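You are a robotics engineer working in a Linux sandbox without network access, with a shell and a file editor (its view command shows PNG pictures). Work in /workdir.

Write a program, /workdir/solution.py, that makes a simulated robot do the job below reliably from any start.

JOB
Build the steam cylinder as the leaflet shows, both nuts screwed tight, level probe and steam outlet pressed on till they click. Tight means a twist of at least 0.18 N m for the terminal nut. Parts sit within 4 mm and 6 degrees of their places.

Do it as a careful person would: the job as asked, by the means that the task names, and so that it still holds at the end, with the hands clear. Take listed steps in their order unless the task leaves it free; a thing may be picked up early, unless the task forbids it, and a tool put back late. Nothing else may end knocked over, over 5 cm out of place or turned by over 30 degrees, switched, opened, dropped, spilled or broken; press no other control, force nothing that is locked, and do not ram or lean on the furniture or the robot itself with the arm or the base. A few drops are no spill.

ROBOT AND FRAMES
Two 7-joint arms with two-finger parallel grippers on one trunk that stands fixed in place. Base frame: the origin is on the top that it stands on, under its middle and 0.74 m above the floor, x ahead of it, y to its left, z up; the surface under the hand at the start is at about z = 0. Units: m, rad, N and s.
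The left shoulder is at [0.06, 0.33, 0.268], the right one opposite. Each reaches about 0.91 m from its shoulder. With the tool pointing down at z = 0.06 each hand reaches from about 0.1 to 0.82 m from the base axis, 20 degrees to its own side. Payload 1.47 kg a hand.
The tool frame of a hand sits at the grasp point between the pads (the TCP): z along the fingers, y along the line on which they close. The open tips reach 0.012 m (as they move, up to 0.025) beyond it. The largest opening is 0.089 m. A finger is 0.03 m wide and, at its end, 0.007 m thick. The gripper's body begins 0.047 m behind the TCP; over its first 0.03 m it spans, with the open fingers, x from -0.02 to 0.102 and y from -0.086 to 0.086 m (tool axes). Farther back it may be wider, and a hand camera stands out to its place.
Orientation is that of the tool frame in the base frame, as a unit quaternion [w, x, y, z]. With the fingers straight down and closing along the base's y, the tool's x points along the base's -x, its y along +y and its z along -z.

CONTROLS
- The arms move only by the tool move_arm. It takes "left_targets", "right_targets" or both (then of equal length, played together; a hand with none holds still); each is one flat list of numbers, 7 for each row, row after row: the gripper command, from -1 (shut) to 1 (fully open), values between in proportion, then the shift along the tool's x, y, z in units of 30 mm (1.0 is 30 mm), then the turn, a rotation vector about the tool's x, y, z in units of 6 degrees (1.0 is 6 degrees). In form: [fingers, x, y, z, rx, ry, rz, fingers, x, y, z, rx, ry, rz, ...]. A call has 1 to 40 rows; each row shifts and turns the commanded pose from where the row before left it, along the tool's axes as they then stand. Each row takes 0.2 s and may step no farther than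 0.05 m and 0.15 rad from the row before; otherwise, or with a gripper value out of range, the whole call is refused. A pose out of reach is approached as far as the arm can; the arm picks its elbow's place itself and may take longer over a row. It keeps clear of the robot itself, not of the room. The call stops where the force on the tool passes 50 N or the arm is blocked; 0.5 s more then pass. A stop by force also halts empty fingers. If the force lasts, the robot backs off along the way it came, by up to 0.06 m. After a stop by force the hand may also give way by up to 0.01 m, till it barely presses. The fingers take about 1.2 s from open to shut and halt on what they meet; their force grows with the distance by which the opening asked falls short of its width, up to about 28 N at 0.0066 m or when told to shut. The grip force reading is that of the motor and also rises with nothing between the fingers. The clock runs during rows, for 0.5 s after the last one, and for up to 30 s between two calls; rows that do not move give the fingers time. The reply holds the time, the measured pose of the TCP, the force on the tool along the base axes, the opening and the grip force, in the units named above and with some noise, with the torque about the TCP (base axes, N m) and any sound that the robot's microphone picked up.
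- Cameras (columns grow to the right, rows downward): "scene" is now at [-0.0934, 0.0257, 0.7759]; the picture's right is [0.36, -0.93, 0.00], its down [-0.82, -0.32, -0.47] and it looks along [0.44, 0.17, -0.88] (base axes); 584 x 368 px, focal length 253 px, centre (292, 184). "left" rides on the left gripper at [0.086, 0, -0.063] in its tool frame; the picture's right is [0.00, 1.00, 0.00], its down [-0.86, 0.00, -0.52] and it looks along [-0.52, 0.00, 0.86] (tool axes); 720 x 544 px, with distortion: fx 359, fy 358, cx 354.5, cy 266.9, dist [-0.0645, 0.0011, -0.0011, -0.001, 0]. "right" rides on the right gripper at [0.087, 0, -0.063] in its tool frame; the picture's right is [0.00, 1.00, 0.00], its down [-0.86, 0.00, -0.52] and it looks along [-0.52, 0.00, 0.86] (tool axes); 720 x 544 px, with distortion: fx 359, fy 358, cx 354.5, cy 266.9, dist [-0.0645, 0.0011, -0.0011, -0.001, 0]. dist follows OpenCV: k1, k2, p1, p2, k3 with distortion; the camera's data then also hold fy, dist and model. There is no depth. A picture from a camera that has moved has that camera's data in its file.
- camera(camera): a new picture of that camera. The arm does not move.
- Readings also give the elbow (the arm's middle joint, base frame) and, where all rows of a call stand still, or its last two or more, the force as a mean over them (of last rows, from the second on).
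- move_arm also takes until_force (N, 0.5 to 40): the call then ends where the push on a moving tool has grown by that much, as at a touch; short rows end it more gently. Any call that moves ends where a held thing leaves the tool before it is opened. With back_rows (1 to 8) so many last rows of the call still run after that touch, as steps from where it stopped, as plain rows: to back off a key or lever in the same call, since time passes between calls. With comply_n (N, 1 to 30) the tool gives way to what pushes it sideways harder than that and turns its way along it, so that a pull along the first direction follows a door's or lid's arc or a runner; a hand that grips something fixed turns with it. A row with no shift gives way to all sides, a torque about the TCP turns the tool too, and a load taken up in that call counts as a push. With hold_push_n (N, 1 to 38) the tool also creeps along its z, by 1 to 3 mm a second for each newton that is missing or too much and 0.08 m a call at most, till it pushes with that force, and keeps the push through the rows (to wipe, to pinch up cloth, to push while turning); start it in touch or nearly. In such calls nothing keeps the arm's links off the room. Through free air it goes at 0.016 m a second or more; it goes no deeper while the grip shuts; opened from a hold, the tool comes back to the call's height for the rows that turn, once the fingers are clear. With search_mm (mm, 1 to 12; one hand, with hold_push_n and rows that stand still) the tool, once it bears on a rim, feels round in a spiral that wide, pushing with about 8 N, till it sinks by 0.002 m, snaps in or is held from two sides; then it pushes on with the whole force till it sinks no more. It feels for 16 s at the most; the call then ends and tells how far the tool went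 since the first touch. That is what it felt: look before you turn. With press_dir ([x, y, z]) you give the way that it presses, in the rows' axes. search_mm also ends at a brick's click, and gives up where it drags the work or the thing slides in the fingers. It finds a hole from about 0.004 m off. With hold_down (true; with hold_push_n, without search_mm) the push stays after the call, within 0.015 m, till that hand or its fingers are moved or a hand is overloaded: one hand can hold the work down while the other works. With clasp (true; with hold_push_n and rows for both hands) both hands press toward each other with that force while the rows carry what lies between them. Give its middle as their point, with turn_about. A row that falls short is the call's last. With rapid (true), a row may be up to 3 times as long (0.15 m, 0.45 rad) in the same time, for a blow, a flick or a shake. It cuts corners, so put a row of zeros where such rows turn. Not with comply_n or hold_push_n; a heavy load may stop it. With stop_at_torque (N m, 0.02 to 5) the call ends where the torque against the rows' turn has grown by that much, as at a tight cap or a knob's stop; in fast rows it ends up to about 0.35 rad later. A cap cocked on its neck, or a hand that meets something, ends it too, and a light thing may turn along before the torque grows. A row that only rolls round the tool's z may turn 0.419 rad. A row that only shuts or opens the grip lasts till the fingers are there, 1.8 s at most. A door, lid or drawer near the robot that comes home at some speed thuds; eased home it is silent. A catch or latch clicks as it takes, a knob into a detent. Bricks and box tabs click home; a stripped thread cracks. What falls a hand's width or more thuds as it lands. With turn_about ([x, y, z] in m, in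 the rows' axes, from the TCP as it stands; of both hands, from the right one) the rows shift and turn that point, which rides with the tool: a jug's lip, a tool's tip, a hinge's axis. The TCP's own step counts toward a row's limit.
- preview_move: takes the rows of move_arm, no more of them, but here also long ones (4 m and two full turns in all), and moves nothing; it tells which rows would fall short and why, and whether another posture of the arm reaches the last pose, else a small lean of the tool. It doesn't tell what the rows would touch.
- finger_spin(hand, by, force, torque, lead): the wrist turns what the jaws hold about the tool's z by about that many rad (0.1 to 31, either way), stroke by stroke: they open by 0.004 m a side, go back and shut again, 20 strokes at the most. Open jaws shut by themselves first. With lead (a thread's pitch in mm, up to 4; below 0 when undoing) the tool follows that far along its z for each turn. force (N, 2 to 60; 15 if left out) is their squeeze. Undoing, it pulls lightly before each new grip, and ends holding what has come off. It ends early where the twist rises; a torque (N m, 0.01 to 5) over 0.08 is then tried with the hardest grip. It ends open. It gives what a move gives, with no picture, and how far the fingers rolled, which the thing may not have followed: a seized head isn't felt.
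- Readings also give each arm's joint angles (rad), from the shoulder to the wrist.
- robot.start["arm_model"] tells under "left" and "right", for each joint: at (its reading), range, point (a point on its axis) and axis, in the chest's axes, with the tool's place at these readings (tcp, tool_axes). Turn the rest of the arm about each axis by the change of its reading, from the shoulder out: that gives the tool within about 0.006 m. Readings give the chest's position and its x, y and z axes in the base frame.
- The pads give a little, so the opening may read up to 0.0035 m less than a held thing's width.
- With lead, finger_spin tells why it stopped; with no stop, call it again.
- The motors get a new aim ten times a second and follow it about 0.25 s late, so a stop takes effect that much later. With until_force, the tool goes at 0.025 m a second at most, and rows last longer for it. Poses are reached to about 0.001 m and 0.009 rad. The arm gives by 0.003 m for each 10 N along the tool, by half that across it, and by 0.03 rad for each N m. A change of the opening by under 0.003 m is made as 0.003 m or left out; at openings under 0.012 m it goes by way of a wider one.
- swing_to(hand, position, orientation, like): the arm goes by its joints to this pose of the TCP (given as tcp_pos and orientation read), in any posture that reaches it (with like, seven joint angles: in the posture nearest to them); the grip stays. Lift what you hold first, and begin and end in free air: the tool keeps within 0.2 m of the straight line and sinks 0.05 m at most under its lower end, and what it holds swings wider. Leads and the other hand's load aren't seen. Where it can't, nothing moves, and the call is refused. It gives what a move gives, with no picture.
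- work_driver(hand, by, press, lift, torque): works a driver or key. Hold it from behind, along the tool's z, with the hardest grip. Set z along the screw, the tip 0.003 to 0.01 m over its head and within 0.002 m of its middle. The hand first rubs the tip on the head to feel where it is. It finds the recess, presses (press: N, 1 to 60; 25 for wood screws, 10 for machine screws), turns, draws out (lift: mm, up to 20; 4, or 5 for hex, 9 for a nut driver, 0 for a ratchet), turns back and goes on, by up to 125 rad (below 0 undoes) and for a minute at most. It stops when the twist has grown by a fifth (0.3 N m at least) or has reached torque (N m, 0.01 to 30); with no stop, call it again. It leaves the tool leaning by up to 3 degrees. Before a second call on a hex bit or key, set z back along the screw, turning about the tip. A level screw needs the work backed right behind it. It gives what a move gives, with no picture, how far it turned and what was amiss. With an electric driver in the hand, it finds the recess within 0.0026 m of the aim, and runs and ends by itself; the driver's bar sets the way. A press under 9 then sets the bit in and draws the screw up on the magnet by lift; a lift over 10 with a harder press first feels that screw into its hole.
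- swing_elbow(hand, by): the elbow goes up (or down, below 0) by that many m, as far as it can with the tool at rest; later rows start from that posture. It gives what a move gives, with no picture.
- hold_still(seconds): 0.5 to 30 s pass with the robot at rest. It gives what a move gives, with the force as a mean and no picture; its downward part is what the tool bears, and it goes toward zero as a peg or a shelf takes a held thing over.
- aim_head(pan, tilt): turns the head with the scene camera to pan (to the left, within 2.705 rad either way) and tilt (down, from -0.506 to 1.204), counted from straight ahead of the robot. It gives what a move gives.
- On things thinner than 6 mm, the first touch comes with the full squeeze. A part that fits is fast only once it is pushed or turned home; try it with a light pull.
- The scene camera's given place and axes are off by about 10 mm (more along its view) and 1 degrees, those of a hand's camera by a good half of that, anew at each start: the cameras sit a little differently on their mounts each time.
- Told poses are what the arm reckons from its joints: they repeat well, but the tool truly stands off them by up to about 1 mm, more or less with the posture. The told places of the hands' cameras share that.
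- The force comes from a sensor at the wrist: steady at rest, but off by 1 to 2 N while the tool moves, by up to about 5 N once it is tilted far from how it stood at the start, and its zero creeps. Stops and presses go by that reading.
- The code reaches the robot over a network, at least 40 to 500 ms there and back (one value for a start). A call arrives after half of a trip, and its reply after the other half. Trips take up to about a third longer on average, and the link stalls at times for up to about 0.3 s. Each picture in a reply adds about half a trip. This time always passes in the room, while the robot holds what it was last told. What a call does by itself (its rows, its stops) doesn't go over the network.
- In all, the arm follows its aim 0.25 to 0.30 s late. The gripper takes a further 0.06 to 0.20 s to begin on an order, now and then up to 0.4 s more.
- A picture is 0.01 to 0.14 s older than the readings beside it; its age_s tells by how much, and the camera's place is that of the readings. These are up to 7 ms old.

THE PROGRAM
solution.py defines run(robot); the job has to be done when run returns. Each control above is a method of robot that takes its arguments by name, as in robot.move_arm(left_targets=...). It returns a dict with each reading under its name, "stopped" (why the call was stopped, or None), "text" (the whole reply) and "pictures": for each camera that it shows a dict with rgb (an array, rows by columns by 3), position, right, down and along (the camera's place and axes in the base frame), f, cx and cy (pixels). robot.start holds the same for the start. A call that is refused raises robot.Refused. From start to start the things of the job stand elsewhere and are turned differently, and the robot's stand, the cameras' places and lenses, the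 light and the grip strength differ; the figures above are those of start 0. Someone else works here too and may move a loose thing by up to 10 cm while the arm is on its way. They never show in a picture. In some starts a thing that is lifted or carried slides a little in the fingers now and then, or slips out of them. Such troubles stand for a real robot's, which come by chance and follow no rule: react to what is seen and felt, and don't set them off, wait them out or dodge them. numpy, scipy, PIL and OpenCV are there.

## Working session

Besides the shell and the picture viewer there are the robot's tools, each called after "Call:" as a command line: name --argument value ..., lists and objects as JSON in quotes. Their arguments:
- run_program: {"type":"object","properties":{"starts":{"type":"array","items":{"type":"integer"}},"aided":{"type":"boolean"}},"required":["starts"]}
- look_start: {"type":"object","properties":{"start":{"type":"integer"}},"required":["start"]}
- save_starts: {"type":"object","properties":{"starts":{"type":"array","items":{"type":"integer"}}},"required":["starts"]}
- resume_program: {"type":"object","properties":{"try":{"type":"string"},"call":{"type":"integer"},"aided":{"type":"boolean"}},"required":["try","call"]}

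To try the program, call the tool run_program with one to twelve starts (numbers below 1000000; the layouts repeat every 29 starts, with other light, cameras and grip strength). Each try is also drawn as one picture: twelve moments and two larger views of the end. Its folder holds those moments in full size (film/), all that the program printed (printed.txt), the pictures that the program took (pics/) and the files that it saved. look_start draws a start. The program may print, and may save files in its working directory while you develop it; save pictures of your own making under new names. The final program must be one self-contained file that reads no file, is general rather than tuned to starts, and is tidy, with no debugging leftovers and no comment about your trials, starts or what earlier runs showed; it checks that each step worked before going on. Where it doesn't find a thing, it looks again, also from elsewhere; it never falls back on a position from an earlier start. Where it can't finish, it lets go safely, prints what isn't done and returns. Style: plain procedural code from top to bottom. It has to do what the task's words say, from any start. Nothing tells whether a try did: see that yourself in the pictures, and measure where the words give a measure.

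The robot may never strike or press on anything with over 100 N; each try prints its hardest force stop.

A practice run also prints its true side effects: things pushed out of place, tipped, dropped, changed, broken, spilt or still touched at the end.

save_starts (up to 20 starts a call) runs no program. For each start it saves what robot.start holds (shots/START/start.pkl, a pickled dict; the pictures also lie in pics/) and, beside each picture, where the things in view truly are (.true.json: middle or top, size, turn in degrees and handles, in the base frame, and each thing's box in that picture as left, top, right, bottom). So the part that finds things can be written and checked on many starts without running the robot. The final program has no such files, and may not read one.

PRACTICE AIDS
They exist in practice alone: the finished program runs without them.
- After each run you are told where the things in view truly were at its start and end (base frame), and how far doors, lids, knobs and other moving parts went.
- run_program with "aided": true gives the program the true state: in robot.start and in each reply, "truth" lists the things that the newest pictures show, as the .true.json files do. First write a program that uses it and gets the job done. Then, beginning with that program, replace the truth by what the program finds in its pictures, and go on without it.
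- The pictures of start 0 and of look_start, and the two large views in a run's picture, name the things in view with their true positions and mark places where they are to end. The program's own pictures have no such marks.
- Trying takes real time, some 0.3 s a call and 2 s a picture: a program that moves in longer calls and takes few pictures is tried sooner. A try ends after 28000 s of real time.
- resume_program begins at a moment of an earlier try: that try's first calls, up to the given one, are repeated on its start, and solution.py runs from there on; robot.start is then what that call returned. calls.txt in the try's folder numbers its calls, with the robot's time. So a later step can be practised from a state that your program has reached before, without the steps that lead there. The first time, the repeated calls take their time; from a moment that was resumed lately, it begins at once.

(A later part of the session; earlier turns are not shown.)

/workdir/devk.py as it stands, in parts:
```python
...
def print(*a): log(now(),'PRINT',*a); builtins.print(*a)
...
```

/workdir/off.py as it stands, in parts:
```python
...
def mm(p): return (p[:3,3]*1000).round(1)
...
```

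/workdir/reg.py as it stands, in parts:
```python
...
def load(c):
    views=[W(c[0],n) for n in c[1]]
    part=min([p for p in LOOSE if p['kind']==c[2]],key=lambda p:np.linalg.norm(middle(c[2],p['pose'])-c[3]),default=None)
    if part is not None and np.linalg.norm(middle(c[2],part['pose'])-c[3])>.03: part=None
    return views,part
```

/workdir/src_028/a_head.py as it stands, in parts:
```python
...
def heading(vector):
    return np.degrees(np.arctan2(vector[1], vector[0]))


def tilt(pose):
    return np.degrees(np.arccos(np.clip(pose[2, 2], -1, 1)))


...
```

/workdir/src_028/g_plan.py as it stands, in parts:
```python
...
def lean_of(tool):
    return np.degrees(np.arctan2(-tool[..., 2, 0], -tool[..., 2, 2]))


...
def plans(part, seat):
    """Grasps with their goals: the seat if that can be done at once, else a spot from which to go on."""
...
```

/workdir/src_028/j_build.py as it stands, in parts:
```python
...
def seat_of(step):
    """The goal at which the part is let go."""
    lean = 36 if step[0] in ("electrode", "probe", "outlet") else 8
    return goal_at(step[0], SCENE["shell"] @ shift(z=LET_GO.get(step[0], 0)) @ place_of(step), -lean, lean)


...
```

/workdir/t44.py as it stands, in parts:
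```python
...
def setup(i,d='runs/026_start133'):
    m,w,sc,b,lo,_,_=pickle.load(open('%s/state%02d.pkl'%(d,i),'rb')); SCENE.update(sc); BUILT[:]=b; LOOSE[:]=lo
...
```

```bash
cd /workdir && grep -n -A14 "STEP 3" runs/028_start167/log.txt | head -50 | cut -c1-260; grep "probe" runs/028_start167/log.txt | head | cut -c1-250; python3 - <<'E'
import json
for t in json.load(open('shots/22/pics/000_scene.true.json')) if isinstance(json.load(open('shots/22/pics/000_scene.true.json')),list) else []:
    if 'probe' in t['name'] or 'bar' in t['name']: print(t)
E
```

```text
34: 313.6   31 #145 STEP 3 bar
35- 322.5   31 #149   PREVIEW right [224.8, 180.9, 242.8] y-90 l0 right hand would fall short: row 3, 4, 5, 6, 7, 8, 9, 10, 11, 12, 13 (row 3: the arm would meet the other arm; short by 0.007 m and 0.122 rad; another posture of the arm reaches the last pose)
36- 330.7   32 #154   identify v35,36 0.58 bar [225.5, 180.7, 28.3] t0.0 h0 ERR [0.5, 0.7, 1.3] true t0 y-90
37- 330.7   36 #154 PRINT Trying again: no way was found to grip the bar
38: 330.7   36 #154 STEP 3 bar
39- 347.8   37 #161   review v37,38 [355.1, 180.7, 0.3] -0.1 p[0.7, 0.1] c[0.2, 47.8] s[0.4, 46.6] c[-0.3, -48.6] s[-0.0, -47.6] [[0.355, 0.18, 0.081]]
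40- 347.8   37 #161   seated v37,38 0.04 None
41- 374.0   41 #173   PREVIEW right [224.7, 180.9, 242.9] y-90 l0 right hand would fall short: row 3, 4, 5, 6, 7, 8, 9, 10, 11, 12, 13 (row 3: the arm would meet the other arm; short by 0.007 m and 0.122 rad; another posture of the arm reaches the last pose)
42- 383.1   42 #178   identify v43,44 0.59 bar [225.6, 180.6, 28.1] t0.0 h0 ERR [0.6, 0.6, 1.1] true t0 y-90
43- 383.1   48 #178 stock 9 of 9 l[440, 371] t0 g[270, 372] t0 b[226, 181] t0 o[192, -74] t101 p[198, 132] t76 w[321, -39] t0 w[320, 21] t0 n[294, -186] t0 n[223, -4] t0
44- 392.0   49 #179   PREVIEW right [225.6, 180.6, 147.0] y0 l0 right hand would fall short: row 5, 6, 7, 8, 9, 10, 11, 12, 13 (row 5: the arm would meet the other arm; short by 0.007 m and 0.122 rad; another posture of the arm reaches the last pose)
45- 398.6   49 #183   PREVIEW right [225.6, 180.6, 242.0] y-90 l0 right hand would fall short: row 3, 4, 5, 6, 7, 8, 9, 10, 11, 12, 13 (row 3: the arm would meet the other arm; short by 0.007 m and 0.122 rad; another posture of the arm reaches the last pose)
46- 406.8   50 #188   identify v45,46 0.59 bar [225.6, 180.6, 27.8] t0.0 h-0 ERR [0.6, 0.6, 0.8] true t0 y-90
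47- 406.8   54 #188 PRINT Trying again: no way was found to grip the bar
48: 406.8   54 #188 STEP 3 bar
49- 424.6   54 #195   review v47,48 [355.3, 180.7, 0.4] -0.1 p[0.7, 0.1] c[0.2, 47.8] s[0.3, 46.7] c[-0.1, -48.4] s[-0.3, -47.8] [[0.355, 0.18, 0.081]]
50- 424.6   54 #195   seated v47,48 0.04 None
51- 450.3   58 #207   PREVIEW right [224.7, 181.0, 243.0] y-90 l0 right hand would fall short: row 3, 4, 5, 6, 7, 8, 9, 10, 11, 12, 13 (row 3: the arm would meet the other arm; short by 0.007 m and 0.122 rad; another posture of the arm reaches the last pose)
52- 458.4   59 #212   identify v53,54 0.58 bar [225.5, 180.6, 28.4] t0.0 h0 ERR [0.5, 0.6, 1.4] true t0 y-90
53- 458.4   65 #212 stock 9 of 9 l[440, 371] t0 g[270, 372] t0 b[226, 181] t0 o[193, -74] t101 p[198, 133] t76 w[321, 21] t0 w[321, -39] t0 n[295, -186] t0 n[223, -4] t0
54- 467.1   65 #213   PREVIEW right [225.5, 180.6, 147.0] y0 l0 right hand would fall short: row 5, 6, 7, 8, 9, 10, 11, 12, 13 (row 5: the arm would meet the other arm; short by 0.007 m and 0.122 rad; another posture of the arm reaches the last pose)
55- 473.5   66 #217   PREVIEW right [225.5, 180.6, 242.0] y-90 l0 right hand would fall short: row 3, 4, 5, 6, 7, 8, 9, 10, 11, 12, 13 (row 3: the arm would meet the other arm; short by 0.007 m and 0.122 rad; another posture of the arm reaches the last pose)
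56- 481.9   67 #222   identify v55,56 0.58 bar [225.6, 180.6, 28.0] t0.0 h0 ERR [0.6, 0.6, 1.0] true t0 y-90
57- 481.9   70 #222 PRINT Trying again: no way was found to grip the bar
58: 481.9   70 #222 STEP 3 bar
59- 499.9   71 #229   review v57,58 [355.2, 180.7, 0.2] -0.1 p[0.7, 0.1] c[0.1, 47.8] s[0.3, 46.8] c[-0.1, -48.5] s[-0.3, -47.8] [[0.355, 0.18, 0.081]]
60- 499.9   71 #229   seated v57,58 0.05 None
61- 524.5   75 #241   PREVIEW right [224.8, 180.9, 243.2] y-90 l0 right hand would fall short: row 3, 4, 5, 6, 7, 8, 9, 10, 11, 12, 13 (row 3: the arm would meet the other arm; short by 0.007 m and 0.122 rad; another posture of the arm reaches the last pose)
62- 527.1   75 #242   NOSWING right [224.8, 180.9, 285.0] y-90 l0
63- 533.2   76 #246   identify v63,64 0.59 bar [225.6, 180.7, 28.5] t0.0 h0 ERR [0.6, 0.7, 1.5] true t0 y-90
64- 533.2   82 #246 stock 9 of 9 l[440, 371] t0 g[270, 372] t0 b[226, 181] t0 o[193, -74] t101 p[198, 133] t76 w[321, 21] t0 w[321, -39] t0 n[223, -4] t0 n[295, -186] t0
65- 541.7   82 #247   PREVIEW right [225.6, 180.7, 147.0] y0 l0 right hand would fall short: row 5, 6, 7, 8, 9, 10, 11, 12, 13 (row 5: the arm would meet the other arm; short by 0.007 m and 0.122 rad; another posture of the arm reaches the last pose)
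66- 548.0   82 #251   PREVIEW right [225.6, 180.7, 242.0] y-90 l0 right hand would fall short: row 3, 4, 5, 6, 7, 8, 9, 10, 11, 12, 13 (row 3: the arm would meet the other arm; short by 0.007 m and 0.122 rad; another posture of the arm reaches the last pose)
67- 556.3   83 #256   identify v65,66 0.61 bar [225.5, 180.9, 28.2] t0.0 h0 ERR [0.5, 0.9, 1.2] true t0 y-90
68- 556.3   87 #256 PRINT Trying again: no way was found to grip the bar
69: 556.3   87 #256 STEP 3 bar
70- 574.4   88 #263   review v67,68 [355.1, 180.8, 0.3] -0.1 p[0.7, 0.1] c[0.1, 47.8] s[0.1, 46.8] c[-0.2, -48.6] s[-0.3, -47.9] [[0.355, 0.18, 0.081]]
71- 574.4   88 #263   seated v67,68 0.04 None
72- 601.9   94 #275   PREVIEW right [224.8, 180.8, 242.9] y-90 l0 right hand would fall short: row 3, 4, 5, 6, 7, 8, 9, 10, 11, 12, 13 (row 3: the arm would meet the other arm; short by 0.007 m and 0.122 rad; another posture of the arm reaches the last pose)
73- 610.2   95 #280   identify v73,74 0.60 bar [225.5, 180.8, 28.5] t0.0 h0 ERR [0.5, 0.8, 1.5] true t0 y-90
74- 610.2  103 #280 stock 9 of 9 l[440, 371] t0 g[270, 372] t0 b[225, 181] t0 o[193, -74] t101 p[198, 131] t76 w[321, -39] t0 w[321, 21] t0 n[295, -186] t0 n[223, -4] t0
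75- 620.7  103 #281   PREVIEW right [225.5, 180.8, 147.0] y0 l0 right hand would fall short: row 5, 6, 7, 8, 9, 10, 11, 12, 13 (row 5: the arm would meet the other arm; short by 0.007 m and 0.122 rad; another posture of the arm reaches the last pose)
76- 627.0  103 #285   PREVIEW right [225.5, 180.8, 242.0] y-90 l0 right hand would fall short: row 3, 4, 5, 6, 7, 8, 9, 10, 11, 12, 13 (row 3: the arm would meet the other arm; short by 0.007 m and 0.122 rad; another posture of the arm reaches the last pose)
77- 635.1  104 #290   identify v75,76 0.60 bar [225.6, 180.7, 28.3] t0.0 h0 ERR [0.6, 0.7, 1.3] true t0 y-90
78- 635.1  109 #290 PRINT Trying again: no way was found to grip the bar
79: 635.1  109 #290 STEP 3 bar
80- 653.3  109 #297   review v77,78 [355.0, 180.8, 0.4] -0.2 p[0.7, 0.1] c[0.1, 47.8] s[0.2, 46.8] c[-0.2, -48.4] s[-0.3, -47.8] [[0.355, 0.18, 0.081]]
81- 653.3  110 #297   seated v77,78 0.04 None
82- 681.0  114 #309   PREVIEW right [224.8, 181.1, 243.0] y-90 l0 right hand would fall short: row 3, 4, 5, 6, 7, 8, 9, 10, 11, 12, 13 (row 3: the arm would meet the other arm; short by 0.007 m and 0.122 rad; another posture of the arm reaches the last pose)
83- 689.5  115 #314   identify v83,84 0.57 bar [225.5, 180.8, 28.2] t0.0 h0 ERR [0.5, 0.8, 1.2] true t0 y-90
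 877.8  165 #395 PRINT Not done: bar, gasket, lid, washer, washer, nut, nut, probe, outlet
```

View /workdir/runs/028_start167/film.png

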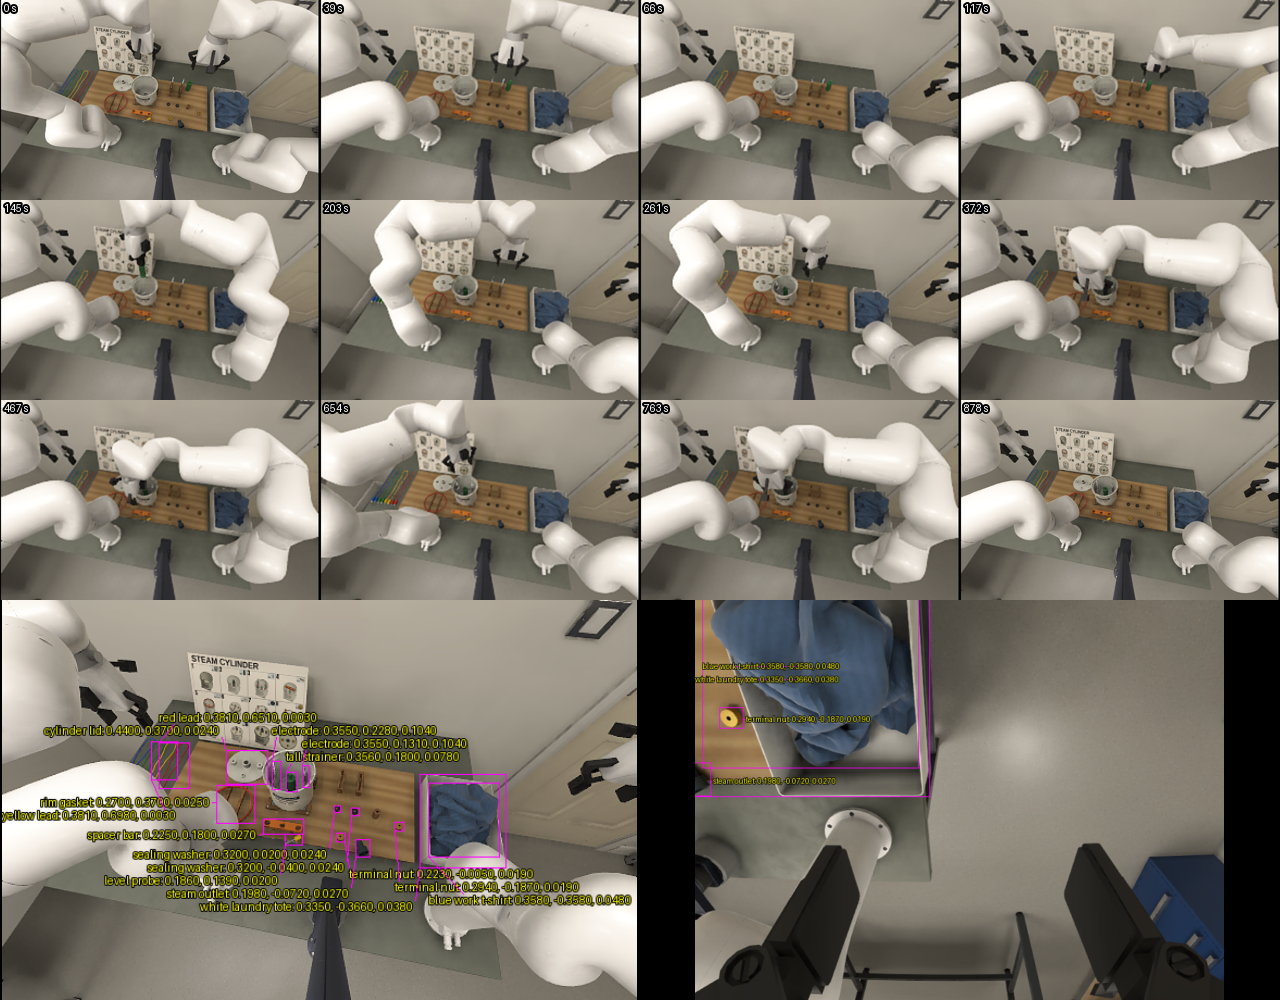

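```bash
cd /workdir && cat > t45.py <<'E'
from t44 import *
setup(3,'runs/028_start167')
for p in LOOSE: print(p['kind'],mm(p['pose']),round(tilt(p['pose'])),round(heading(p['pose'][:3,2])))
part=next(p for p in LOOSE if p['kind']=='bar')
def show():
    t0=time.time()
    for g,goal in islice(plans(part,seat_of(STEPS[3])),12):
        print(g['hand'],'y%.0f l%.0f'%(heading(g['tool'][:3,1])-90,lean_of(g['tool'])),mm(g['tool']),g['opening'],mm(g['pad']),mm(goal['pose']))
    print('--',time.time()-t0)
show()
LOOSE[:]=[p for p in LOOSE if p['kind']!='probe']; show()
E
python3 t45.py; python3 tab.py | head -40 | cut -c1-260
```

```text
lid [440.1 370.9  12.9] 0 -133
gasket [269.9 371.6  21.7] 0 103
bar [225.6 180.9  22. ] 0 -89
outlet [177.9 -81.4  31.7] 101 26
probe [241.9 131.3  11.7] 76 180
washer [320.6  21.   21.1] 0 113
washer [320.6 -39.1  21. ] 0 95
nut [223.2  -3.9  12.1] 0 -56
nut [ 294.6 -186.    12.1] 0 -86
-- 4.989307880401611
right y-90 l-30 [225.6 124.   47.2] 0.04 [ 0.   0.  19.8] [ 445.5 -178.4   12. ]
left y-270 l33 [225.6 123.1  46.6] 0.04 [ 0.   0.  19.8] [ 445.5 -178.4   12. ]
left y-90 l-30 [225.6 124.   47.2] 0.04 [ 0.   0.  19.8] [ 445.5 -178.4   12. ]
right y-270 l33 [225.6 123.1  46.6] 0.04 [ 0.   0.  19.8] [ 445.5 -178.4   12. ]
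left y-270 l25 [225.6 118.2  44.6] 0.04 [-8.   0.  19.8] [ 445.5 -178.4   12. ]
right y-270 l25 [225.6 118.2  44.6] 0.04 [-8.   0.  19.8] [ 445.5 -178.4   12. ]
right y-90 l-45 [225.6 119.9  44. ] 0.04 [ 0.   0.  19.8] [ 445.5 -178.4   12. ]
left y-90 l-45 [225.6 119.9  44. ] 0.04 [ 0.   0.  19.8] [ 445.5 -178.4   12. ]
right y-90 l-45 [225.6 125.5  49.7] 0.04 [-8.   0.  19.8] [ 445.5 -178.4   12. ]
right y-90 l-45 [225.6 127.6  51.8] 0.04 [-11.    0.   19.8] [ 445.5 -178.4   12. ]
left y-90 l-45 [225.6 125.5  49.7] 0.04 [-8.   0.  19.8] [ 445.5 -178.4   12. ]
left y-90 l-45 [225.6 127.6  51.8] 0.04 [-11.    0.   19.8] [ 445.5 -178.4   12. ]
-- 1.2354602813720703
 0 sh 0.355 0.180| S( 102 -338 z 66 y 125 t  0) N(-158  -99 z 19 y-178 t  0) N( -77 -208 z 19 y-131 t  0) P(-158 -262 z 20 y  41 t 90) O(-146 -323 z 27 y 124 t101) L( 287  205 z133 y -90 t  0)
 1 sh 0.355 0.130| S( 104 -118 z 66 y   2 t  0) N( -69 -338 z 19 y -99 t  0) N(-181  -32 z 13 y  75 t 90) P( -64 -394 z 20 y  64 t 90) O(-160 -260 z 27 y-143 t101) L( 282  215 z133 y -90 t  0)
 2 sh 0.355 0.180| S(  42 -303 z 66 y -64 t  0) N(-138 -359 z 19 y-109 t  0) N(-168 -105 z 19 y-145 t  0) P(-154 -242 z 20 y -38 t 90) O(-131 -194 z 27 y -84 t101) L( 287  203 z133 y -89 t  0)
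 3 sh 0.355 0.180| S( 115 -267 z 66 y  16 t  0) N( -82 -130 z 19 y  -9 t  0) N(-128 -347 z 19 y -71 t  0) P(-184 -306 z  8 y-161 t 90) O(-149 -108 z 27 y-106 t101)
 4 sh 0.355 0.230| S( 145 -252 z 66 y-155 t  0) N(-143 -122 z 19 y-131 t  0) N(-198 -226 z  7 y -44 t180) P( -60 -327 z 20 y  86 t 90) O(-157 -287 z 27 y  62 t101) L( 289  173 z133 y -89 t  0)
 5 sh 0.355 0.130| S(   7 -398 z 66 y  14 t  0) N(-111 -103 z 19 y  41 t  0) N(-145 -202 z 19 y -89 t  0) P( -45 -359 z 20 y -35 t 90) O(-176 -271 z 22 y  63 t 76)
 6 sh 0.355 0.180| S( 142 -236 z 66 y   8 t  0) N( -15 -350 z 19 y 167 t  0) N( -95 -297 z 19 y 177 t  0) P(-139 -348 z 20 y  -8 t 90) O( -82 -380 z 27 y 177 t101) L( 283  202 z133 y -90 t  0)
 7 sh 0.355 0.180| S( 226 -105 z 15 y -89 t 90) N(-133 -341 z 19 y -97 t  0) N( -72 -353 z 19 y-112 t  0) P( -18 -258 z 20 y -61 t 90) O(-130 -163 z 27 y -81 t101) L( 286  187 z133 y -91 t  0)
 8 sh 0.355 0.180| S(  41 -314 z 66 y 178 t  0) N(-155 -253 z 19 y  36 t  0) N( -41 -337 z 19 y  34 t  0) P( -67 -176 z 20 y   0 t 90) O(-166 -137 z 26 y -39 t106) L( 288  260 z133 y -91 t  0)
 9 sh 0.355 0.180| S(  76 -377 z 66 y-156 t  0) N(-134 -294 z 19 y  11 t  0) N( -97 -242 z 19 y 165 t  0) P(-138 -337 z 20 y  55 t 90) O( -27 -263 z 27 y-103 t101)
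10 sh 0.355 0.080| S( 144  -97 z 66 y-151 t  0) N( -76 -315 z 19 y-163 t  0) N( -48 -117 z 19 y -61 t  0) P(-138 -374 z 20 y  -2 t 90) O(-223 -214 z 15 y-177 t101) L( 284  223 z133 y -89 t  0)
11 sh 0.355 0.080| S( 165 -230 z 66 y-167 t  0) N(-178 -353 z 12 y -62 t 61) N(-148 -143 z 19 y-117 t  0) P(-101 -388 z 20 y  15 t 90) O(-110 -327 z 27 y 143 t101) L( 282  215 z133 y -90 t  0)
12 sh 0.355 0.180| S( 155 -114 z 66 y  45 t  0) N( -81 -383 z 19 y 162 t  0) N(-205 -341 z  7 y -91 t180) P( -54 -255 z 20 y   1 t 90) O(-109 -237 z 27 y  89 t101) L( 282  215 z133 y -90 t  0)
13 sh 0.355 0.180| S( 126 -277 z 66 y 166 t  0) N( -87 -144 z 19 y-143 t  0) N(-148 -265 z 19 y   0 t  0) P(-146 -325 z 20 y -57 t 90) O(-142 -212 z 27 y  62 t101) L( 284  231 z133 y -90 t  0)
14 sh 0.355 0.080| S( 132 -360 z 66 y 124 t  0) N( -73 -301 z 19 y -61 t  0) N(-133 -102 z 19 y 135 t  0) P(-147 -179 z 20 y -95 t 90) O( -58 -370 z 27 y-114 t101)
15 sh 0.355 0.130| S(  -8 -361 z 66 y 146 t  0) N( -78 -198 z 19 y -54 t  0) N(-147  -92 z 19 y-113 t  0) P(-135 -197 z 20 y  47 t 90) O(-176 -287 z 22 y-105 t127)
16 sh 0.355 0.130| S( 110 -337 z 66 y 148 t  0) N( -62 -111 z 19 y-169 t  0) N( -59 -352 z 19 y 105 t  0) P(-174 -215 z 14 y-125 t104) O(-237 -183 z 15 y  81 t101)
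17 sh 0.355 0.080| S( 156 -161 z 66 y 153 t  0) N( -59 -114 z 19 y  35 t  0) N(-130 -101 z 19 y-122 t  0) P(-185 -305 z  8 y 179 t 90) O(-130 -230 z 27 y 117 t101) L( 282  215 z133 y -90 t  0)
18 sh 0.355 0.180| S( 117 -116 z 66 y  62 t  0) N( -17 -118 z 19 y  57 t  0) N( -24 -393 z 19 y -43 t  0) P(-167 -261 z 20 y  81 t 90) O( -85 -252 z 27 y -80 t101)
19 sh 0.355 0.180| S(  88 -362 z 66 y  93 t  0) N(-115 -143 z 19 y -47 t  0) N(-178   56 z 12 y -41 t 60) P( -43 -259 z 20 y  58 t 90) O( -57 -398 z 27 y -40 t101) L( 288  254 z133 y -89 t  0)
    ['red lead']
20 sh 0.355 0.230| S( 156 -338 z 66 y-161 t  0) N( -30 -113 z 19 y 176 t  0) N(-153 -183 z 19 y -13 t  0) P( -50 -389 z 20 y-166 t 90) O(-141 -262 z 27 y  95 t101) L( 282  215 z133 y -90 t  0)
    ['red lead']
21 sh 0.355 0.180| S( 124  -26 z 66 y -97 t  0) N( -80 -222 z 19 y-126 t  0) N( -37 -343 z 19 y  -4 t  0) P(-148 -349 z 20 y  -7 t 90) O(-116 -304 z 27 y-176 t101)
22 sh 0.355 0.180| S( 112 -279 z 66 y -52 t  0) N(-132 -185 z 19 y-161 t  0) N( -61 -367 z 19 y-113 t  0) P(-169  -42 z 20 y  39 t 90) O(-157 -252 z 27 y 116 t101) L( 282  215 z133 y -90 t  0)
23 sh 0.355 0.180| S( 116  -45 z 66 y -47 t  0) N(-154 -317 z 19 y-165 t  0) N( -80 -265 z 19 y  93 t  0) P( -71 -212 z 20 y 110 t 90) O(-155 -232 z 27 y  34 t101)
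24 sh 0.355 0.180| S( 124 -352 z 66 y  28 t  0) N(-131 -328 z 19 y-169 t  0) N(-126 -239 z 19 y-166 t  0) P( -79 -277 z 20 y -43 t 90) O( -93 -396 z 27 y -61 t101) L( 284  223 z133 y -91 t  0)
25 sh 0.355 0.180| S( 118 -273 z 66 y -70 t  0) N(-179 -295 z 13 y  94 t 69) N(-106 -270 z 19 y -73 t  0) P(-144 -212 z 20 y   0 t 90) O( -95 -129 z 27 y-124 t101)
    DIFF [(0.075, -0.162, 0.092, -90.0, 1), (0.075, -0.227, 0.092, -90.0, 1), (-0.13, 0.0, 0.027, -90.0, 0), (-0.085, 0.19, 0.025, -90.0, 0), (0.094, 0.212, 0.024, -179.0, 0), (-0.035, -0.16, 0.024, -90.0, 0), (-0.035, -0.22, 0.024, -90.0, 0)]
26 sh 0.355 0.180| S(  66 -275 z 66 y  83 t  0) N(-164 -238 z 19 y 138 t  0) N( -45 -346 z 19 y  54 t  0) P(-141 -116 z 20 y  35 t 90) O( -95 -217 z 27 y -73 t101) L( 282  215 z133 y -90 t  0)
    DIFF [(0.075, -0.162, 0.092, -90.0, 1), (0.075, -0.227, 0.092, -90.0, 1), (-0.13, 0.0, 0.027, -90.0, 0), (-0.085, 0.19, 0.025, -90.0, 0), (0.092, 0.174, 0.024, -87.0, 0), (-0.035, -0.16, 0.024, -90.0, 0), (-0.035, -0.22, 0.024, -90.0, 0)]
27 sh 0.355 0.180| S( 155 -122 z 66 y 158 t  0) N(-128 -262 z 19 y -60 t  0) N( -16 -356 z 19 y -55 t  0) P(-192 -313 z  8 y 173 t 90) O(-229 -129 z 15 y -13 t101) L( 282  215 z133 y -90 t  0)
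28 sh 0.355 0.180| S( 140 -284 z 66 y  37 t  0) N( -99 -196 z 19 y  21 t  0) N(-179 -330 z 13 y  89 t 90) P( -94 -304 z 20 y  26 t 90) O( -81 -386 z 27 y   4 t101) L( 290  268 z133 y -91 t  0)
```

```bash
cd /workdir && for s in 163 169; do echo == $s; grep -n -B8 -A10 "cannot be brought" runs/028_start$s/log.txt | cut -c1-330; done
```

```text
== 163
24- 190.2   28 #94   PREVIEW right [354.1, 229.8, 385.5] y-0 l-0 right hand would fall short: row 2 (row 2: the arm is stretched; short by 0.026 m and 0.0 rad; no clear posture reaches the last pose from here; it does with the tool turned by [0.192, -0.192, 0.0] rad about the base axes)
25- 191.5   28 #95   PREVIEW right [354.1, 229.8, 385.5] y-0 l-0 right hand would fall short: row 4 (row 4: the arm is stretched; short by 0.023 m and 0.0 rad; no clear posture reaches the last pose from here; it does with the tool turned by [0.192, -0.192, 0.0] rad about the base axes)
26- 191.5   28 #95   NOSWING right [354.1, 229.8, 405.0] y-180 l-0
27- 196.0   28 #96   PREVIEW right [354.1, 229.8, 385.5] y-180 l-0 right hand would fall short: row 2 (row 2: the arm is stretched; short by 0.026 m and 0.0 rad; no clear posture reaches the last pose from here; it does with the tool turned by [0.192, -0.192, 0.0] rad about the base axes)
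28- 197.3   28 #97   PREVIEW right [354.1, 229.8, 385.5] y-180 l-0 right hand would fall short: row 4 (row 4: the arm is stretched; short by 0.021 m and 0.0 rad; no clear posture reaches the last pose from here; it does with the tool turned by [0.192, -0.192, 0.0] rad about the base axes)
29- 197.3   28 #97   NOSWING right [354.1, 229.8, 405.0] y-0 l-0
30- 201.8   28 #98   PREVIEW right [354.1, 229.8, 385.5] y-0 l-0 right hand would fall short: row 2 (row 2: the arm is stretched; short by 0.026 m and 0.0 rad; no clear posture reaches the last pose from here; it does with the tool turned by [0.192, -0.192, 0.0] rad about the base axes)
31- 203.1   28 #99   PREVIEW right [354.1, 229.8, 385.5] y-0 l-0 right hand would fall short: row 4 (row 4: the arm is stretched; short by 0.023 m and 0.0 rad; no clear posture reaches the last pose from here; it does with the tool turned by [0.192, -0.192, 0.0] rad about the base axes)
32: 203.1   28 #99 PRINT Trying again: the electrode cannot be brought to its place in this grip
33- 203.1   28 #99 STEP 1 electrode
34- 230.9   29 #112   review v26,27 [354.0, 179.5, 0.3] -0.0 p[1.0, 0.1] [[0.355, 0.18, 0.081]]
35- 230.9   29 #112   seated v26,27 0.22 None
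36- 258.6   32 #128   identify v32,33 0.41 electrode [428.6, 17.5, 91.9] t1.6 h90 ERR [-1.4, -0.5, -0.1] true t1 y-90
37- 273.9   33 #135   identify v34,35 0.47 electrode [429.2, -47.3, 92.5] t2.6 h90 ERR [-0.8, 0.7, 0.5] true t3 y-90
38- 273.9   41 #135 stock 11 of 11 e[429, 17] t2 e[429, -48] t3 l[439, 370] t0 g[268, 371] t0 b[223, 180] t0 o[274, -71] t101 p[203, -84] t90 w[319, 20] t0 w[319, -40] t0 n[330, -213] t0 n[337, 62] t0
39- 295.8   44 #142   identify v36,37 0.41 electrode [428.6, 17.7, 92.1] t1.6 h90 ERR [-1.4, -0.3, 0.1] true t1 y-90
40- 295.8   44 #142   grasp left y-180 l0 [428.8, 15.8, 157.6] w 0.0057 open 0.0197 pad [0.0, 0.0, 0.6]
41- 304.2   44 #146   follow v38 0.35 d [-0.3, -0.0, 0.0] electrode [428.3, 17.7, 92.1] t1.6 h90 ERR [-1.7, -0.3, 0.1] true t1 y-90
42- 325.3   45 #154   grip v39 0 d [-0.2, 0.0, -0.8] [0.0, 0.0, 0.0] w 0.0058 electrode [354.3, 229.7, 171.1] t0.2 h90 ERR [-1.7, -0.3, 1.1] true t0 y-90 PRIOR  [-1.7, -0.3, 1.1] 
== 169
16- 159.1   24 #73   grasp right y-180 l0 [431.5, -48.4, 158.4] w 0.0057 open 0.0197 pad [0.0, 0.0, 0.6]
17- 167.4   24 #77   follow v23 0.40 d [-0.2, -0.4, 0.0] electrode [431.2, -47.0, 92.8] t1.5 h90 ERR [1.2, -0.0, 0.8] true t1 y-90
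18- 178.4   25 #81   NOSWING right [354.3, 230.6, 404.9] y-180 l-0
19- 180.8   25 #82   PREVIEW right [354.3, 230.6, 385.4] y-180 l-0 right hand would fall short: row 2 (row 2: the arm is stretched; short by 0.025 m and 0.0 rad; no clear posture reaches the last pose from here; it does with the tool turned by [0.192, -0.192, 0.0] rad about the base axes)
20- 182.5   25 #83   PREVIEW right [354.3, 230.6, 385.4] y-180 l-0 right hand would fall short: row 4 (row 4: the arm is stretched; short by 0.021 m and 0.0 rad; no clear posture reaches the last pose from here; it does with the tool turned by [0.192, -0.192, 0.0] rad about the base axes)
21- 182.5   25 #83   NOSWING right [354.3, 230.6, 404.9] y-180 l-0
22- 184.8   25 #84   PREVIEW right [354.3, 230.6, 385.4] y-180 l-0 right hand would fall short: row 2 (row 2: the arm is stretched; short by 0.025 m and 0.0 rad; no clear posture reaches the last pose from here; it does with the tool turned by [0.192, -0.192, 0.0] rad about the base axes)
23- 187.1   25 #85   PREVIEW right [354.3, 230.6, 385.4] y-180 l-0 right hand would fall short: row 4 (row 4: the arm is stretched; short by 0.022 m and 0.0 rad; no clear posture reaches the last pose from here; it does with the tool turned by [0.192, -0.192, 0.0] rad about the base axes)
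24: 187.1   25 #85 PRINT Trying again: the electrode cannot be brought to its place in this grip
25- 187.1   25 #85 STEP 1 electrode
26- 212.9   26 #98   review v24,25 [354.5, 180.5, 0.4] 0.1 p[0.3, -0.4] [[0.355, 0.18, 0.081]]
27- 212.9   26 #98   seated v24,25 0.15 None
28- 239.2   27 #112   identify v30,31 0.43 electrode [431.4, -47.1, 92.6] t1.9 h90 ERR [1.4, -0.1, 0.6] true t2 y-90
29- 252.6   27 #119   identify v32,33 0.43 electrode [429.8, 19.3, 92.3] t1.5 h90 ERR [-0.2, 1.3, 0.3] true t1 y-90
30- 252.6   38 #119 stock 11 of 11 e[431, -48] t2 e[430, 19] t1 l[439, 371] t0 g[269, 371] t0 b[224, 180] t0 o[268, -213] t101 p[259, -97] t90 w[321, -40] t0 w[321, 20] t0 n[230, -59] t0 n[225, -148] t0
31- 270.7   38 #123   identify v34,35 0.45 electrode [429.8, 19.3, 92.0] t1.4 h90 ERR [-0.2, 1.3, 0.0] true t1 y-90
32- 270.7   38 #123   grasp left y-180 l0 [430.0, 17.7, 157.6] w 0.0057 open 0.0197 pad [0.0, 0.0, 0.6]
33- 277.3   38 #127   follow v36 0.47 d [-0.0, 0.1, 0.0] electrode [429.7, 19.3, 92.0] t1.4 h90 ERR [-0.3, 1.3, 0.0] true t1 y-90
34- 297.9   39 #135   grip v37 0 d [-0.7, -0.0, -0.3] [0.0, 0.0, 0.0] w 0.0055 electrode [354.5, 231.0, 169.8] t0.2 h90 ERR [-0.5, -0.0, -0.2] true t0 y-90 PRIOR  [-0.5, -0.0, -0.2] 
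```

```bash
cd /workdir && echo == 146; grep -n -B6 -A6 -i "50 N\|passed" runs/028_start146/log.txt | cut -c1-400; echo == 161;  grep -n -B8 -A3 "no way" runs/028_start161/log.txt | cut -c1-260
```

```text
== 146
115- 976.1   59 #402   PREVIEW left [448.2, -227.0, 285.0] y45 l0 left hand would fall short: row 5 (row 5: the arm is stretched; short by 0.02 m and 0.0 rad; no clear posture reaches the last pose from here; it does with the tool turned by [-0.192, -0.192, 0.0] rad about the base axes)
116- 989.4   59 #409   identify v84,85 0.43 nut [449.7, -231.9, 25.3] t90.0 h47 ERR [1.7, -0.9, 0.3] true t90 y135
117- 989.4   60 #409   grasp left y47 l-68 [461.6, -219.3, 39.6] w 0.0256 open 0.0396 pad [-8.0, 0.0, 19.8]
118-1003.3   60 #416   follow v86 0.34 d [-2.5, 0.9, 0.0] nut [447.2, -231.0, 24.8] t90.0 h47 ERR [-0.8, 0.0, -0.2] true t90 y135
119-1008.3   60 #418   lay down at [445.9, -229.6, 12.0] t0
120-1014.0   60 #421   grip v87 0.54 d [0.0, 0.1, 0.1] [-0.2, 0.0, 0.1] w 0.0252 nut [446.3, -229.3, 55.2] t0.1 h15 ERR [-1.7, -0.3, 1.2] true t1 y29 PRIOR  [-1.6, -0.3, 1.1] 
121:    1019.5   60 #424 move_ l  p [431.3, -232.8, 41.2] y15 l22 q [88, 57, -38, 78, 13, 49, -107] F [0.5, 0.3, 2.4] w 0.0343 stops so far: 1, the hardest at 50 N | stopped in row 1 (left hand): the force on the tool passed its limit at 50 N (the readings are from after the stop); the commanded pose is now the measured one
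122:1019.5   60 #424 PRINT Trying again: the left hand was stopped: stopped in row 1 (left hand): the force on the tool passed its limit at 50 N (the readings are from after the stop); the commanded pose is now the measured one
123-1019.5   61 #424 STEP 9 nut
124-1033.6   61 #431   review v88,89 [355.2, 130.9, 0.5] -0.3  [[0.355, 0.13, 0.081]]
125-1033.6   61 #431   seated v88,89 0.08 None
126-1071.0   70 #445   identify v94,95 0.53 nut [448.3, -228.8, 19.3] t0.0 h-0 ERR [1.3, -0.8, 0.3] true t0 y30
127-1071.0   70 #445 stock 3 of 3 o[200, -135] t101 p[306, -272] t90 n[448, -229] t0
128-1079.0   71 #449   identify v96,97 0.54 nut [448.2, -229.0, 19.0] t0.0 h-0 ERR [1.2, -1.0, 0.0] true t0 y30
--
132-1100.4   71 #460   review v99 [356.2, 129.6, 0.7] -0.1  [[0.355, 0.13, 0.081]]
133-1107.0   71 #465   sink True dz 0.8 F [-0.2, 0.0, 4.9]
134-1122.6   72 #473   review v100,101 [355.2, 130.9, 0.8] -0.4  [[0.355, 0.13, 0.081]]
135-1122.6   72 #473   seated v100,101 0.56 dz 6.8 nut [354.7, 81.0, 180.8] t2.2 h-0 ERR [0.7, 0.0, 0.8] true t0 y84
136-1122.6   72 #473   grasp left y-145 l0 [355.0, 81.0, 199.7] w None open 0.0396 pad 
137-1127.7   72 #477   follow v102 0.50 d [-0.7, 0.2, 0.0] nut [354.3, 81.2, 180.8] t0.0 h-0 ERR [0.3, 0.2, 0.8] true t0 y84
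138:    1184.9   72 #479 finge l  p [353.2, 80.8, 197.3] y75 l-0 q [32, -15, 8, 138, 2, 56, -67] F [0.0, -0.1, 0.8] w 0.0385 stops so far: 1, the hardest at 50 N | fingers rolled: 14.992 | strokes: 6
139:    1243.4   72 #481 finge l  p [353.1, 80.3, 195.5] y75 l1 q [29, -14, 11, 137, 3, 57, -66] F [-0.5, 0.5, 1.2] w 0.0387 stops so far: 1, the hardest at 50 N | fingers rolled: 14.992 | strokes: 6
140:    1285.5   72 #483 finge l  p [353.0, 80.5, 192.7] y-236 l-0 q [24, -15, 16, 138, 5, 56, -20] F [-0.5, 0.3, 0.6] w 0.0385 stops so far: 1, the hardest at 50 N | fingers rolled: 7.592 | strokes: 5 | stopped: the twist at the wrist rose to the torque asked for
141-1298.3   73 #491   review v103,104 [355.2, 130.7, 0.8] -0.6  [[0.355, 0.13, 0.081]]
142-1298.3   73 #491   seated v103,104 0.56 dz 0.2 nut [354.0, 80.7, 174.2] t0.8 h-0 ERR [-0.0, 0.7, 0.2] true t0 y81
143-1298.3   73 #491 STEP 10 probe
144-1315.1   76 #500   identify v105,106 0.39 probe [291.4, -265.0, 19.7] t90.0 h-26 ERR [0.4, -1.0, -0.3] true t90 y64
145-1315.1   77 #500   grasp right y-206 l0 [310.3, -267.1, 43.5] w 0.016 open 0.0300 pad [0.0, 0.0, 24.3]
146-1327.3   77 #504   follow v107 0.29 d [-1.2, 0.7, -0.0] probe [290.2, -264.2, 20.0] t90.0 h-26 ERR [-0.8, -0.2, -0.0] true t90 y64
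--
151-1370.7   78 #525   follow v111 0.49 d [0.2, 0.4, -0.0] probe [435.3, -241.0, 20.0] t90.0 h48 ERR [1.3, -0.0, 0.0] true t90 y-43
152-1389.8   79 #533   grip v112 0.35 d [0.2, 1.9, 0.4] [0.0, -0.0, 0.0] w 0.0161 probe [308.9, 131.2, 206.6] t0.2 h-111 ERR [0.9, -0.8, 0.6] true t0 y72 PRIOR  [-0.6, 0.3, 1.4] 
153-1389.8   79 #533   review v112 [356.3, 129.5, 0.7] -0.4  [[0.355, 0.13, 0.081]]
154-1396.5   79 #538   sink True dz -1.2 F [-0.1, -1.9, 2.4]
155-1411.5   80 #546   review v113,114 [355.4, 130.5, 0.5] -0.8  [[0.355, 0.13, 0.081]]
156-1411.5   80 #546   seated v113,114 0.58 dz 19.6 probe [306.8, 130.7, 169.6] t0.8 h-0 ERR [-0.2, 0.7, -2.4] true t1 y73
157:    1435.0   80 #564 move_ l  p [307.8, 130.5, 202.9] y-225 l-0 q [38, -29, 1, 148, 0, 60, -6] F [-0.8, 1.8, 10.1] w 0.0 heard: snap | stops so far: 1, the hardest at 50 N [-0.9, 1.5, 10.3]
158-1447.7   81 #572   review v115,116 [355.5, 130.6, 0.3] -0.9  [[0.355, 0.13, 0.081]]
159-1447.7   81 #572   seated v115,116 0.62 dz -1.2 probe [307.3, 130.3, 148.8] t1.3 h-1 ERR [0.3, 0.3, -2.2] true t1 y73
160-1447.7   81 #572 STEP 11 outlet
161-1457.0   82 #577   identify v117,118 0.50 outlet [194.3, -129.3, 27.9] t101.0 h126 ERR [-0.7, 0.7, 0.9] true t101 y-143
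162-1457.0   85 #577   grasp left y-234 l0 [186.7, -119.0, 41.1] w 0.0228 open 0.0368 pad [0.0, 0.0, 15.9]
163-1466.9   85 #581   follow v119 0.41 d [-0.6, 0.2, -0.0] outlet [193.6, -129.1, 27.7] t101.0 h126 ERR [-1.4, 0.9, 0.7] true t101 y-143
--
168-1507.5   87 #600   identify v121,122 0.47 outlet [453.3, -226.3, 27.4] t101.0 h44 ERR [1.3, -0.3, 0.4] true t101 y134
169-1507.5   87 #600   grasp right y44 l-68 [470.8, -209.2, 38.6] w 0.0228 open 0.0368 pad [-8.0, 0.0, 15.9]
170-1522.1   88 #606   follow v123 0.50 d [0.6, 0.8, -0.0] outlet [453.9, -225.5, 27.7] t101.0 h44 ERR [1.9, 0.5, 0.7] true t101 y134
171-1531.7   88 #610   NOSWING right [370.5, 133.6, 305.5] y-168 l33
172-1540.2   88 #614   grip v124 0.44 d [1.1, 1.1, 1.6] [-0.1, 0.0, -0.1] w 0.0229 outlet [355.3, 129.4, 208.8] t0.3 h-168 ERR [0.3, -0.6, -0.2] true t1 y-78 PRIOR  [1.1, 0.7, 1.2] 
173-1540.2   88 #614   review v124 [356.5, 129.4, 0.5] -0.2  [[0.355, 0.13, 0.081]]
174:    1551.3   88 #620 move_ r {'hold_push_n': 8, 'search_mm': 4} p [371.0, 134.6, 199.1] y-168 l34 q [47, 46, 2, 56, 18, 105, 37] F [0.3, -0.3, 1.9] w 0.0231 the right tool went since the first touch: [-0.0006, -0.0001, -0.0115] | stops so far: 1, the hardest at 50 N | stopped in row 1 (right hand): it sank and bears again, or is held from two sides; the commanded pose is now the measured one
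175-1552.2   88 #621   sink True dz 0.5 F [-0.2, -1.2, 6.1]
176-1570.1   89 #630   review v125,126 [355.2, 130.7, 0.4] -0.3  [[0.355, 0.13, 0.081]]
177-1570.1   89 #630   seated v125,126 0.50 dz 2.0 outlet [355.2, 130.5, 175.0] t0.2 h-0 ERR [0.2, 0.5, 1.0] true t0 y-75
178:    1588.1   89 #642 move_ l  p [356.3, 129.8, 220.3] y-225 l-0 q [31, -22, 3, 140, 1, 61, -12] F [-6.2, 4.9, 28.9] w 0.0 heard: snap | stops so far: 1, the hardest at 50 N [-4.1, 3.6, 24.6]
179-1600.1   90 #650   review v127,128 [355.3, 130.7, 0.5] -0.2  [[0.355, 0.13, 0.081]]
180-1600.1   90 #650   seated v127,128 0.49 dz 0.9 outlet [355.4, 130.1, 173.9] t0.1 h-0 ERR [0.4, 0.1, 0.9] true t0 y-75
181-1603.7   90 #651 PRINT The steam cylinder is built.
== 161
67- 550.2   45 #250   grip v58 0.41 d [-0.0, -0.8, -1.0] [-0.1, 0.0, 0.1] w 0.0258 lid [354.8, 132.5, 218.3] t0.1 h-0 ERR [-0.2, 1.5, 1.3] true t0 y-90 PRIOR  [-0.8, 0.7, -0.2] 
68- 550.2   45 #250   review v58 [355.0, 132.0, -0.4] 0.1 p[0.5, 0.1] c[0.2, 50.2] s[0.3, 49.9] c[-0.4, -49.8] s[-0.8, -50.0] [[0.355, 0.131, 0.081]]
69- 558.5   45 #255   sink True dz -2.6 F [0.0, -0.6, -0.5]
70- 561.5   45 #257   sink True dz 2.2 F [-0.5, -0.4, 0.9]
71- 575.9   45 #264   review v59,60 [354.7, 131.9, -0.2] 0.4 p[0.5, 0.1] c[0.2, 50.2] s[0.3, 49.9] c[-0.4, -49.8] s[-0.8, -50.0] [[0.355, 0.131, 0.081]]
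72- 575.9   45 #264   seated v59,60 0.56 dz -0.0 lid [354.9, 131.8, 154.0] t0.0 h0 ERR [-1.1, 0.8, -0.0] true t0 y-90
73- 575.9   45 #264 STEP 6 washer
74- 594.7   48 #273   identify v61,62 0.37 washer [391.0, -297.1, 34.1] t64.0 h-90 ERR [71.0, -207.1, 10.1] true t0 y-90
75: 594.7   65 #273 PRINT Trying again: no way was found to grip the washer
76- 594.7   65 #273 STEP 6 washer
77- 626.5   66 #279   review v63,64 [355.0, 131.6, 0.1] 0.1  [[0.355, 0.131, 0.081]]
78- 626.5   66 #279   seated v63,64 0.09 None
--
88- 746.4   81 #332   grip v78 0.29 d [-0.0, -0.3, -1.9] [-0.0, 0.0, -0.0] w 0.0224 washer [354.8, 181.2, 209.3] t0.1 h148 ERR [-1.2, 1.2, 0.3] true t0 y-58 PRIOR  [-1.3, 1.0, -1.1] 
89- 746.4   81 #332   review v78 [354.9, 131.7, 0.8] -0.1  [[0.355, 0.131, 0.081]]
90-     772.2   81 #338 move_ l {'hold_push_n': 8, 'search_mm': 4} p [353.2, 179.0, 182.8] y-211 l-0 q [25, -25, 2, 149, 1, 56, -5] F [3.4, 4.7, 7.8] w 0.022 the left tool went since the first touch: [-0.0022, -0.002, -0.0009]
91- 773.1   81 #339   sink True dz -1.0 F [2.0, 6.7, 9.7]
92- 786.2   81 #346   review v79,80 [354.3, 130.2, 0.5] 0.7  [[0.355, 0.129, 0.081]]
93- 786.2   81 #346   seated v79,80 0.63 dz -0.1 washer [354.1, 179.7, 164.4] t2.0 h-0 ERR [-0.9, 1.7, -0.6] true t0 y-55
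94- 786.2   81 #346 STEP 7 washer
95- 803.5   84 #354   identify v81,82 0.35 washer [398.4, -289.2, 15.7] t64.9 h-90 ERR [78.4, -199.2, -8.3] true t0 y-90
96: 803.5   91 #354 PRINT Trying again: no way was found to grip the washer
97- 803.5   91 #354 STEP 7 washer
98- 826.3   92 #360   review v83,84 [354.1, 130.2, 0.0] 0.4  [[0.355, 0.129, 0.081]]
99- 826.3   92 #360   seated v83,84 0.09 None
```

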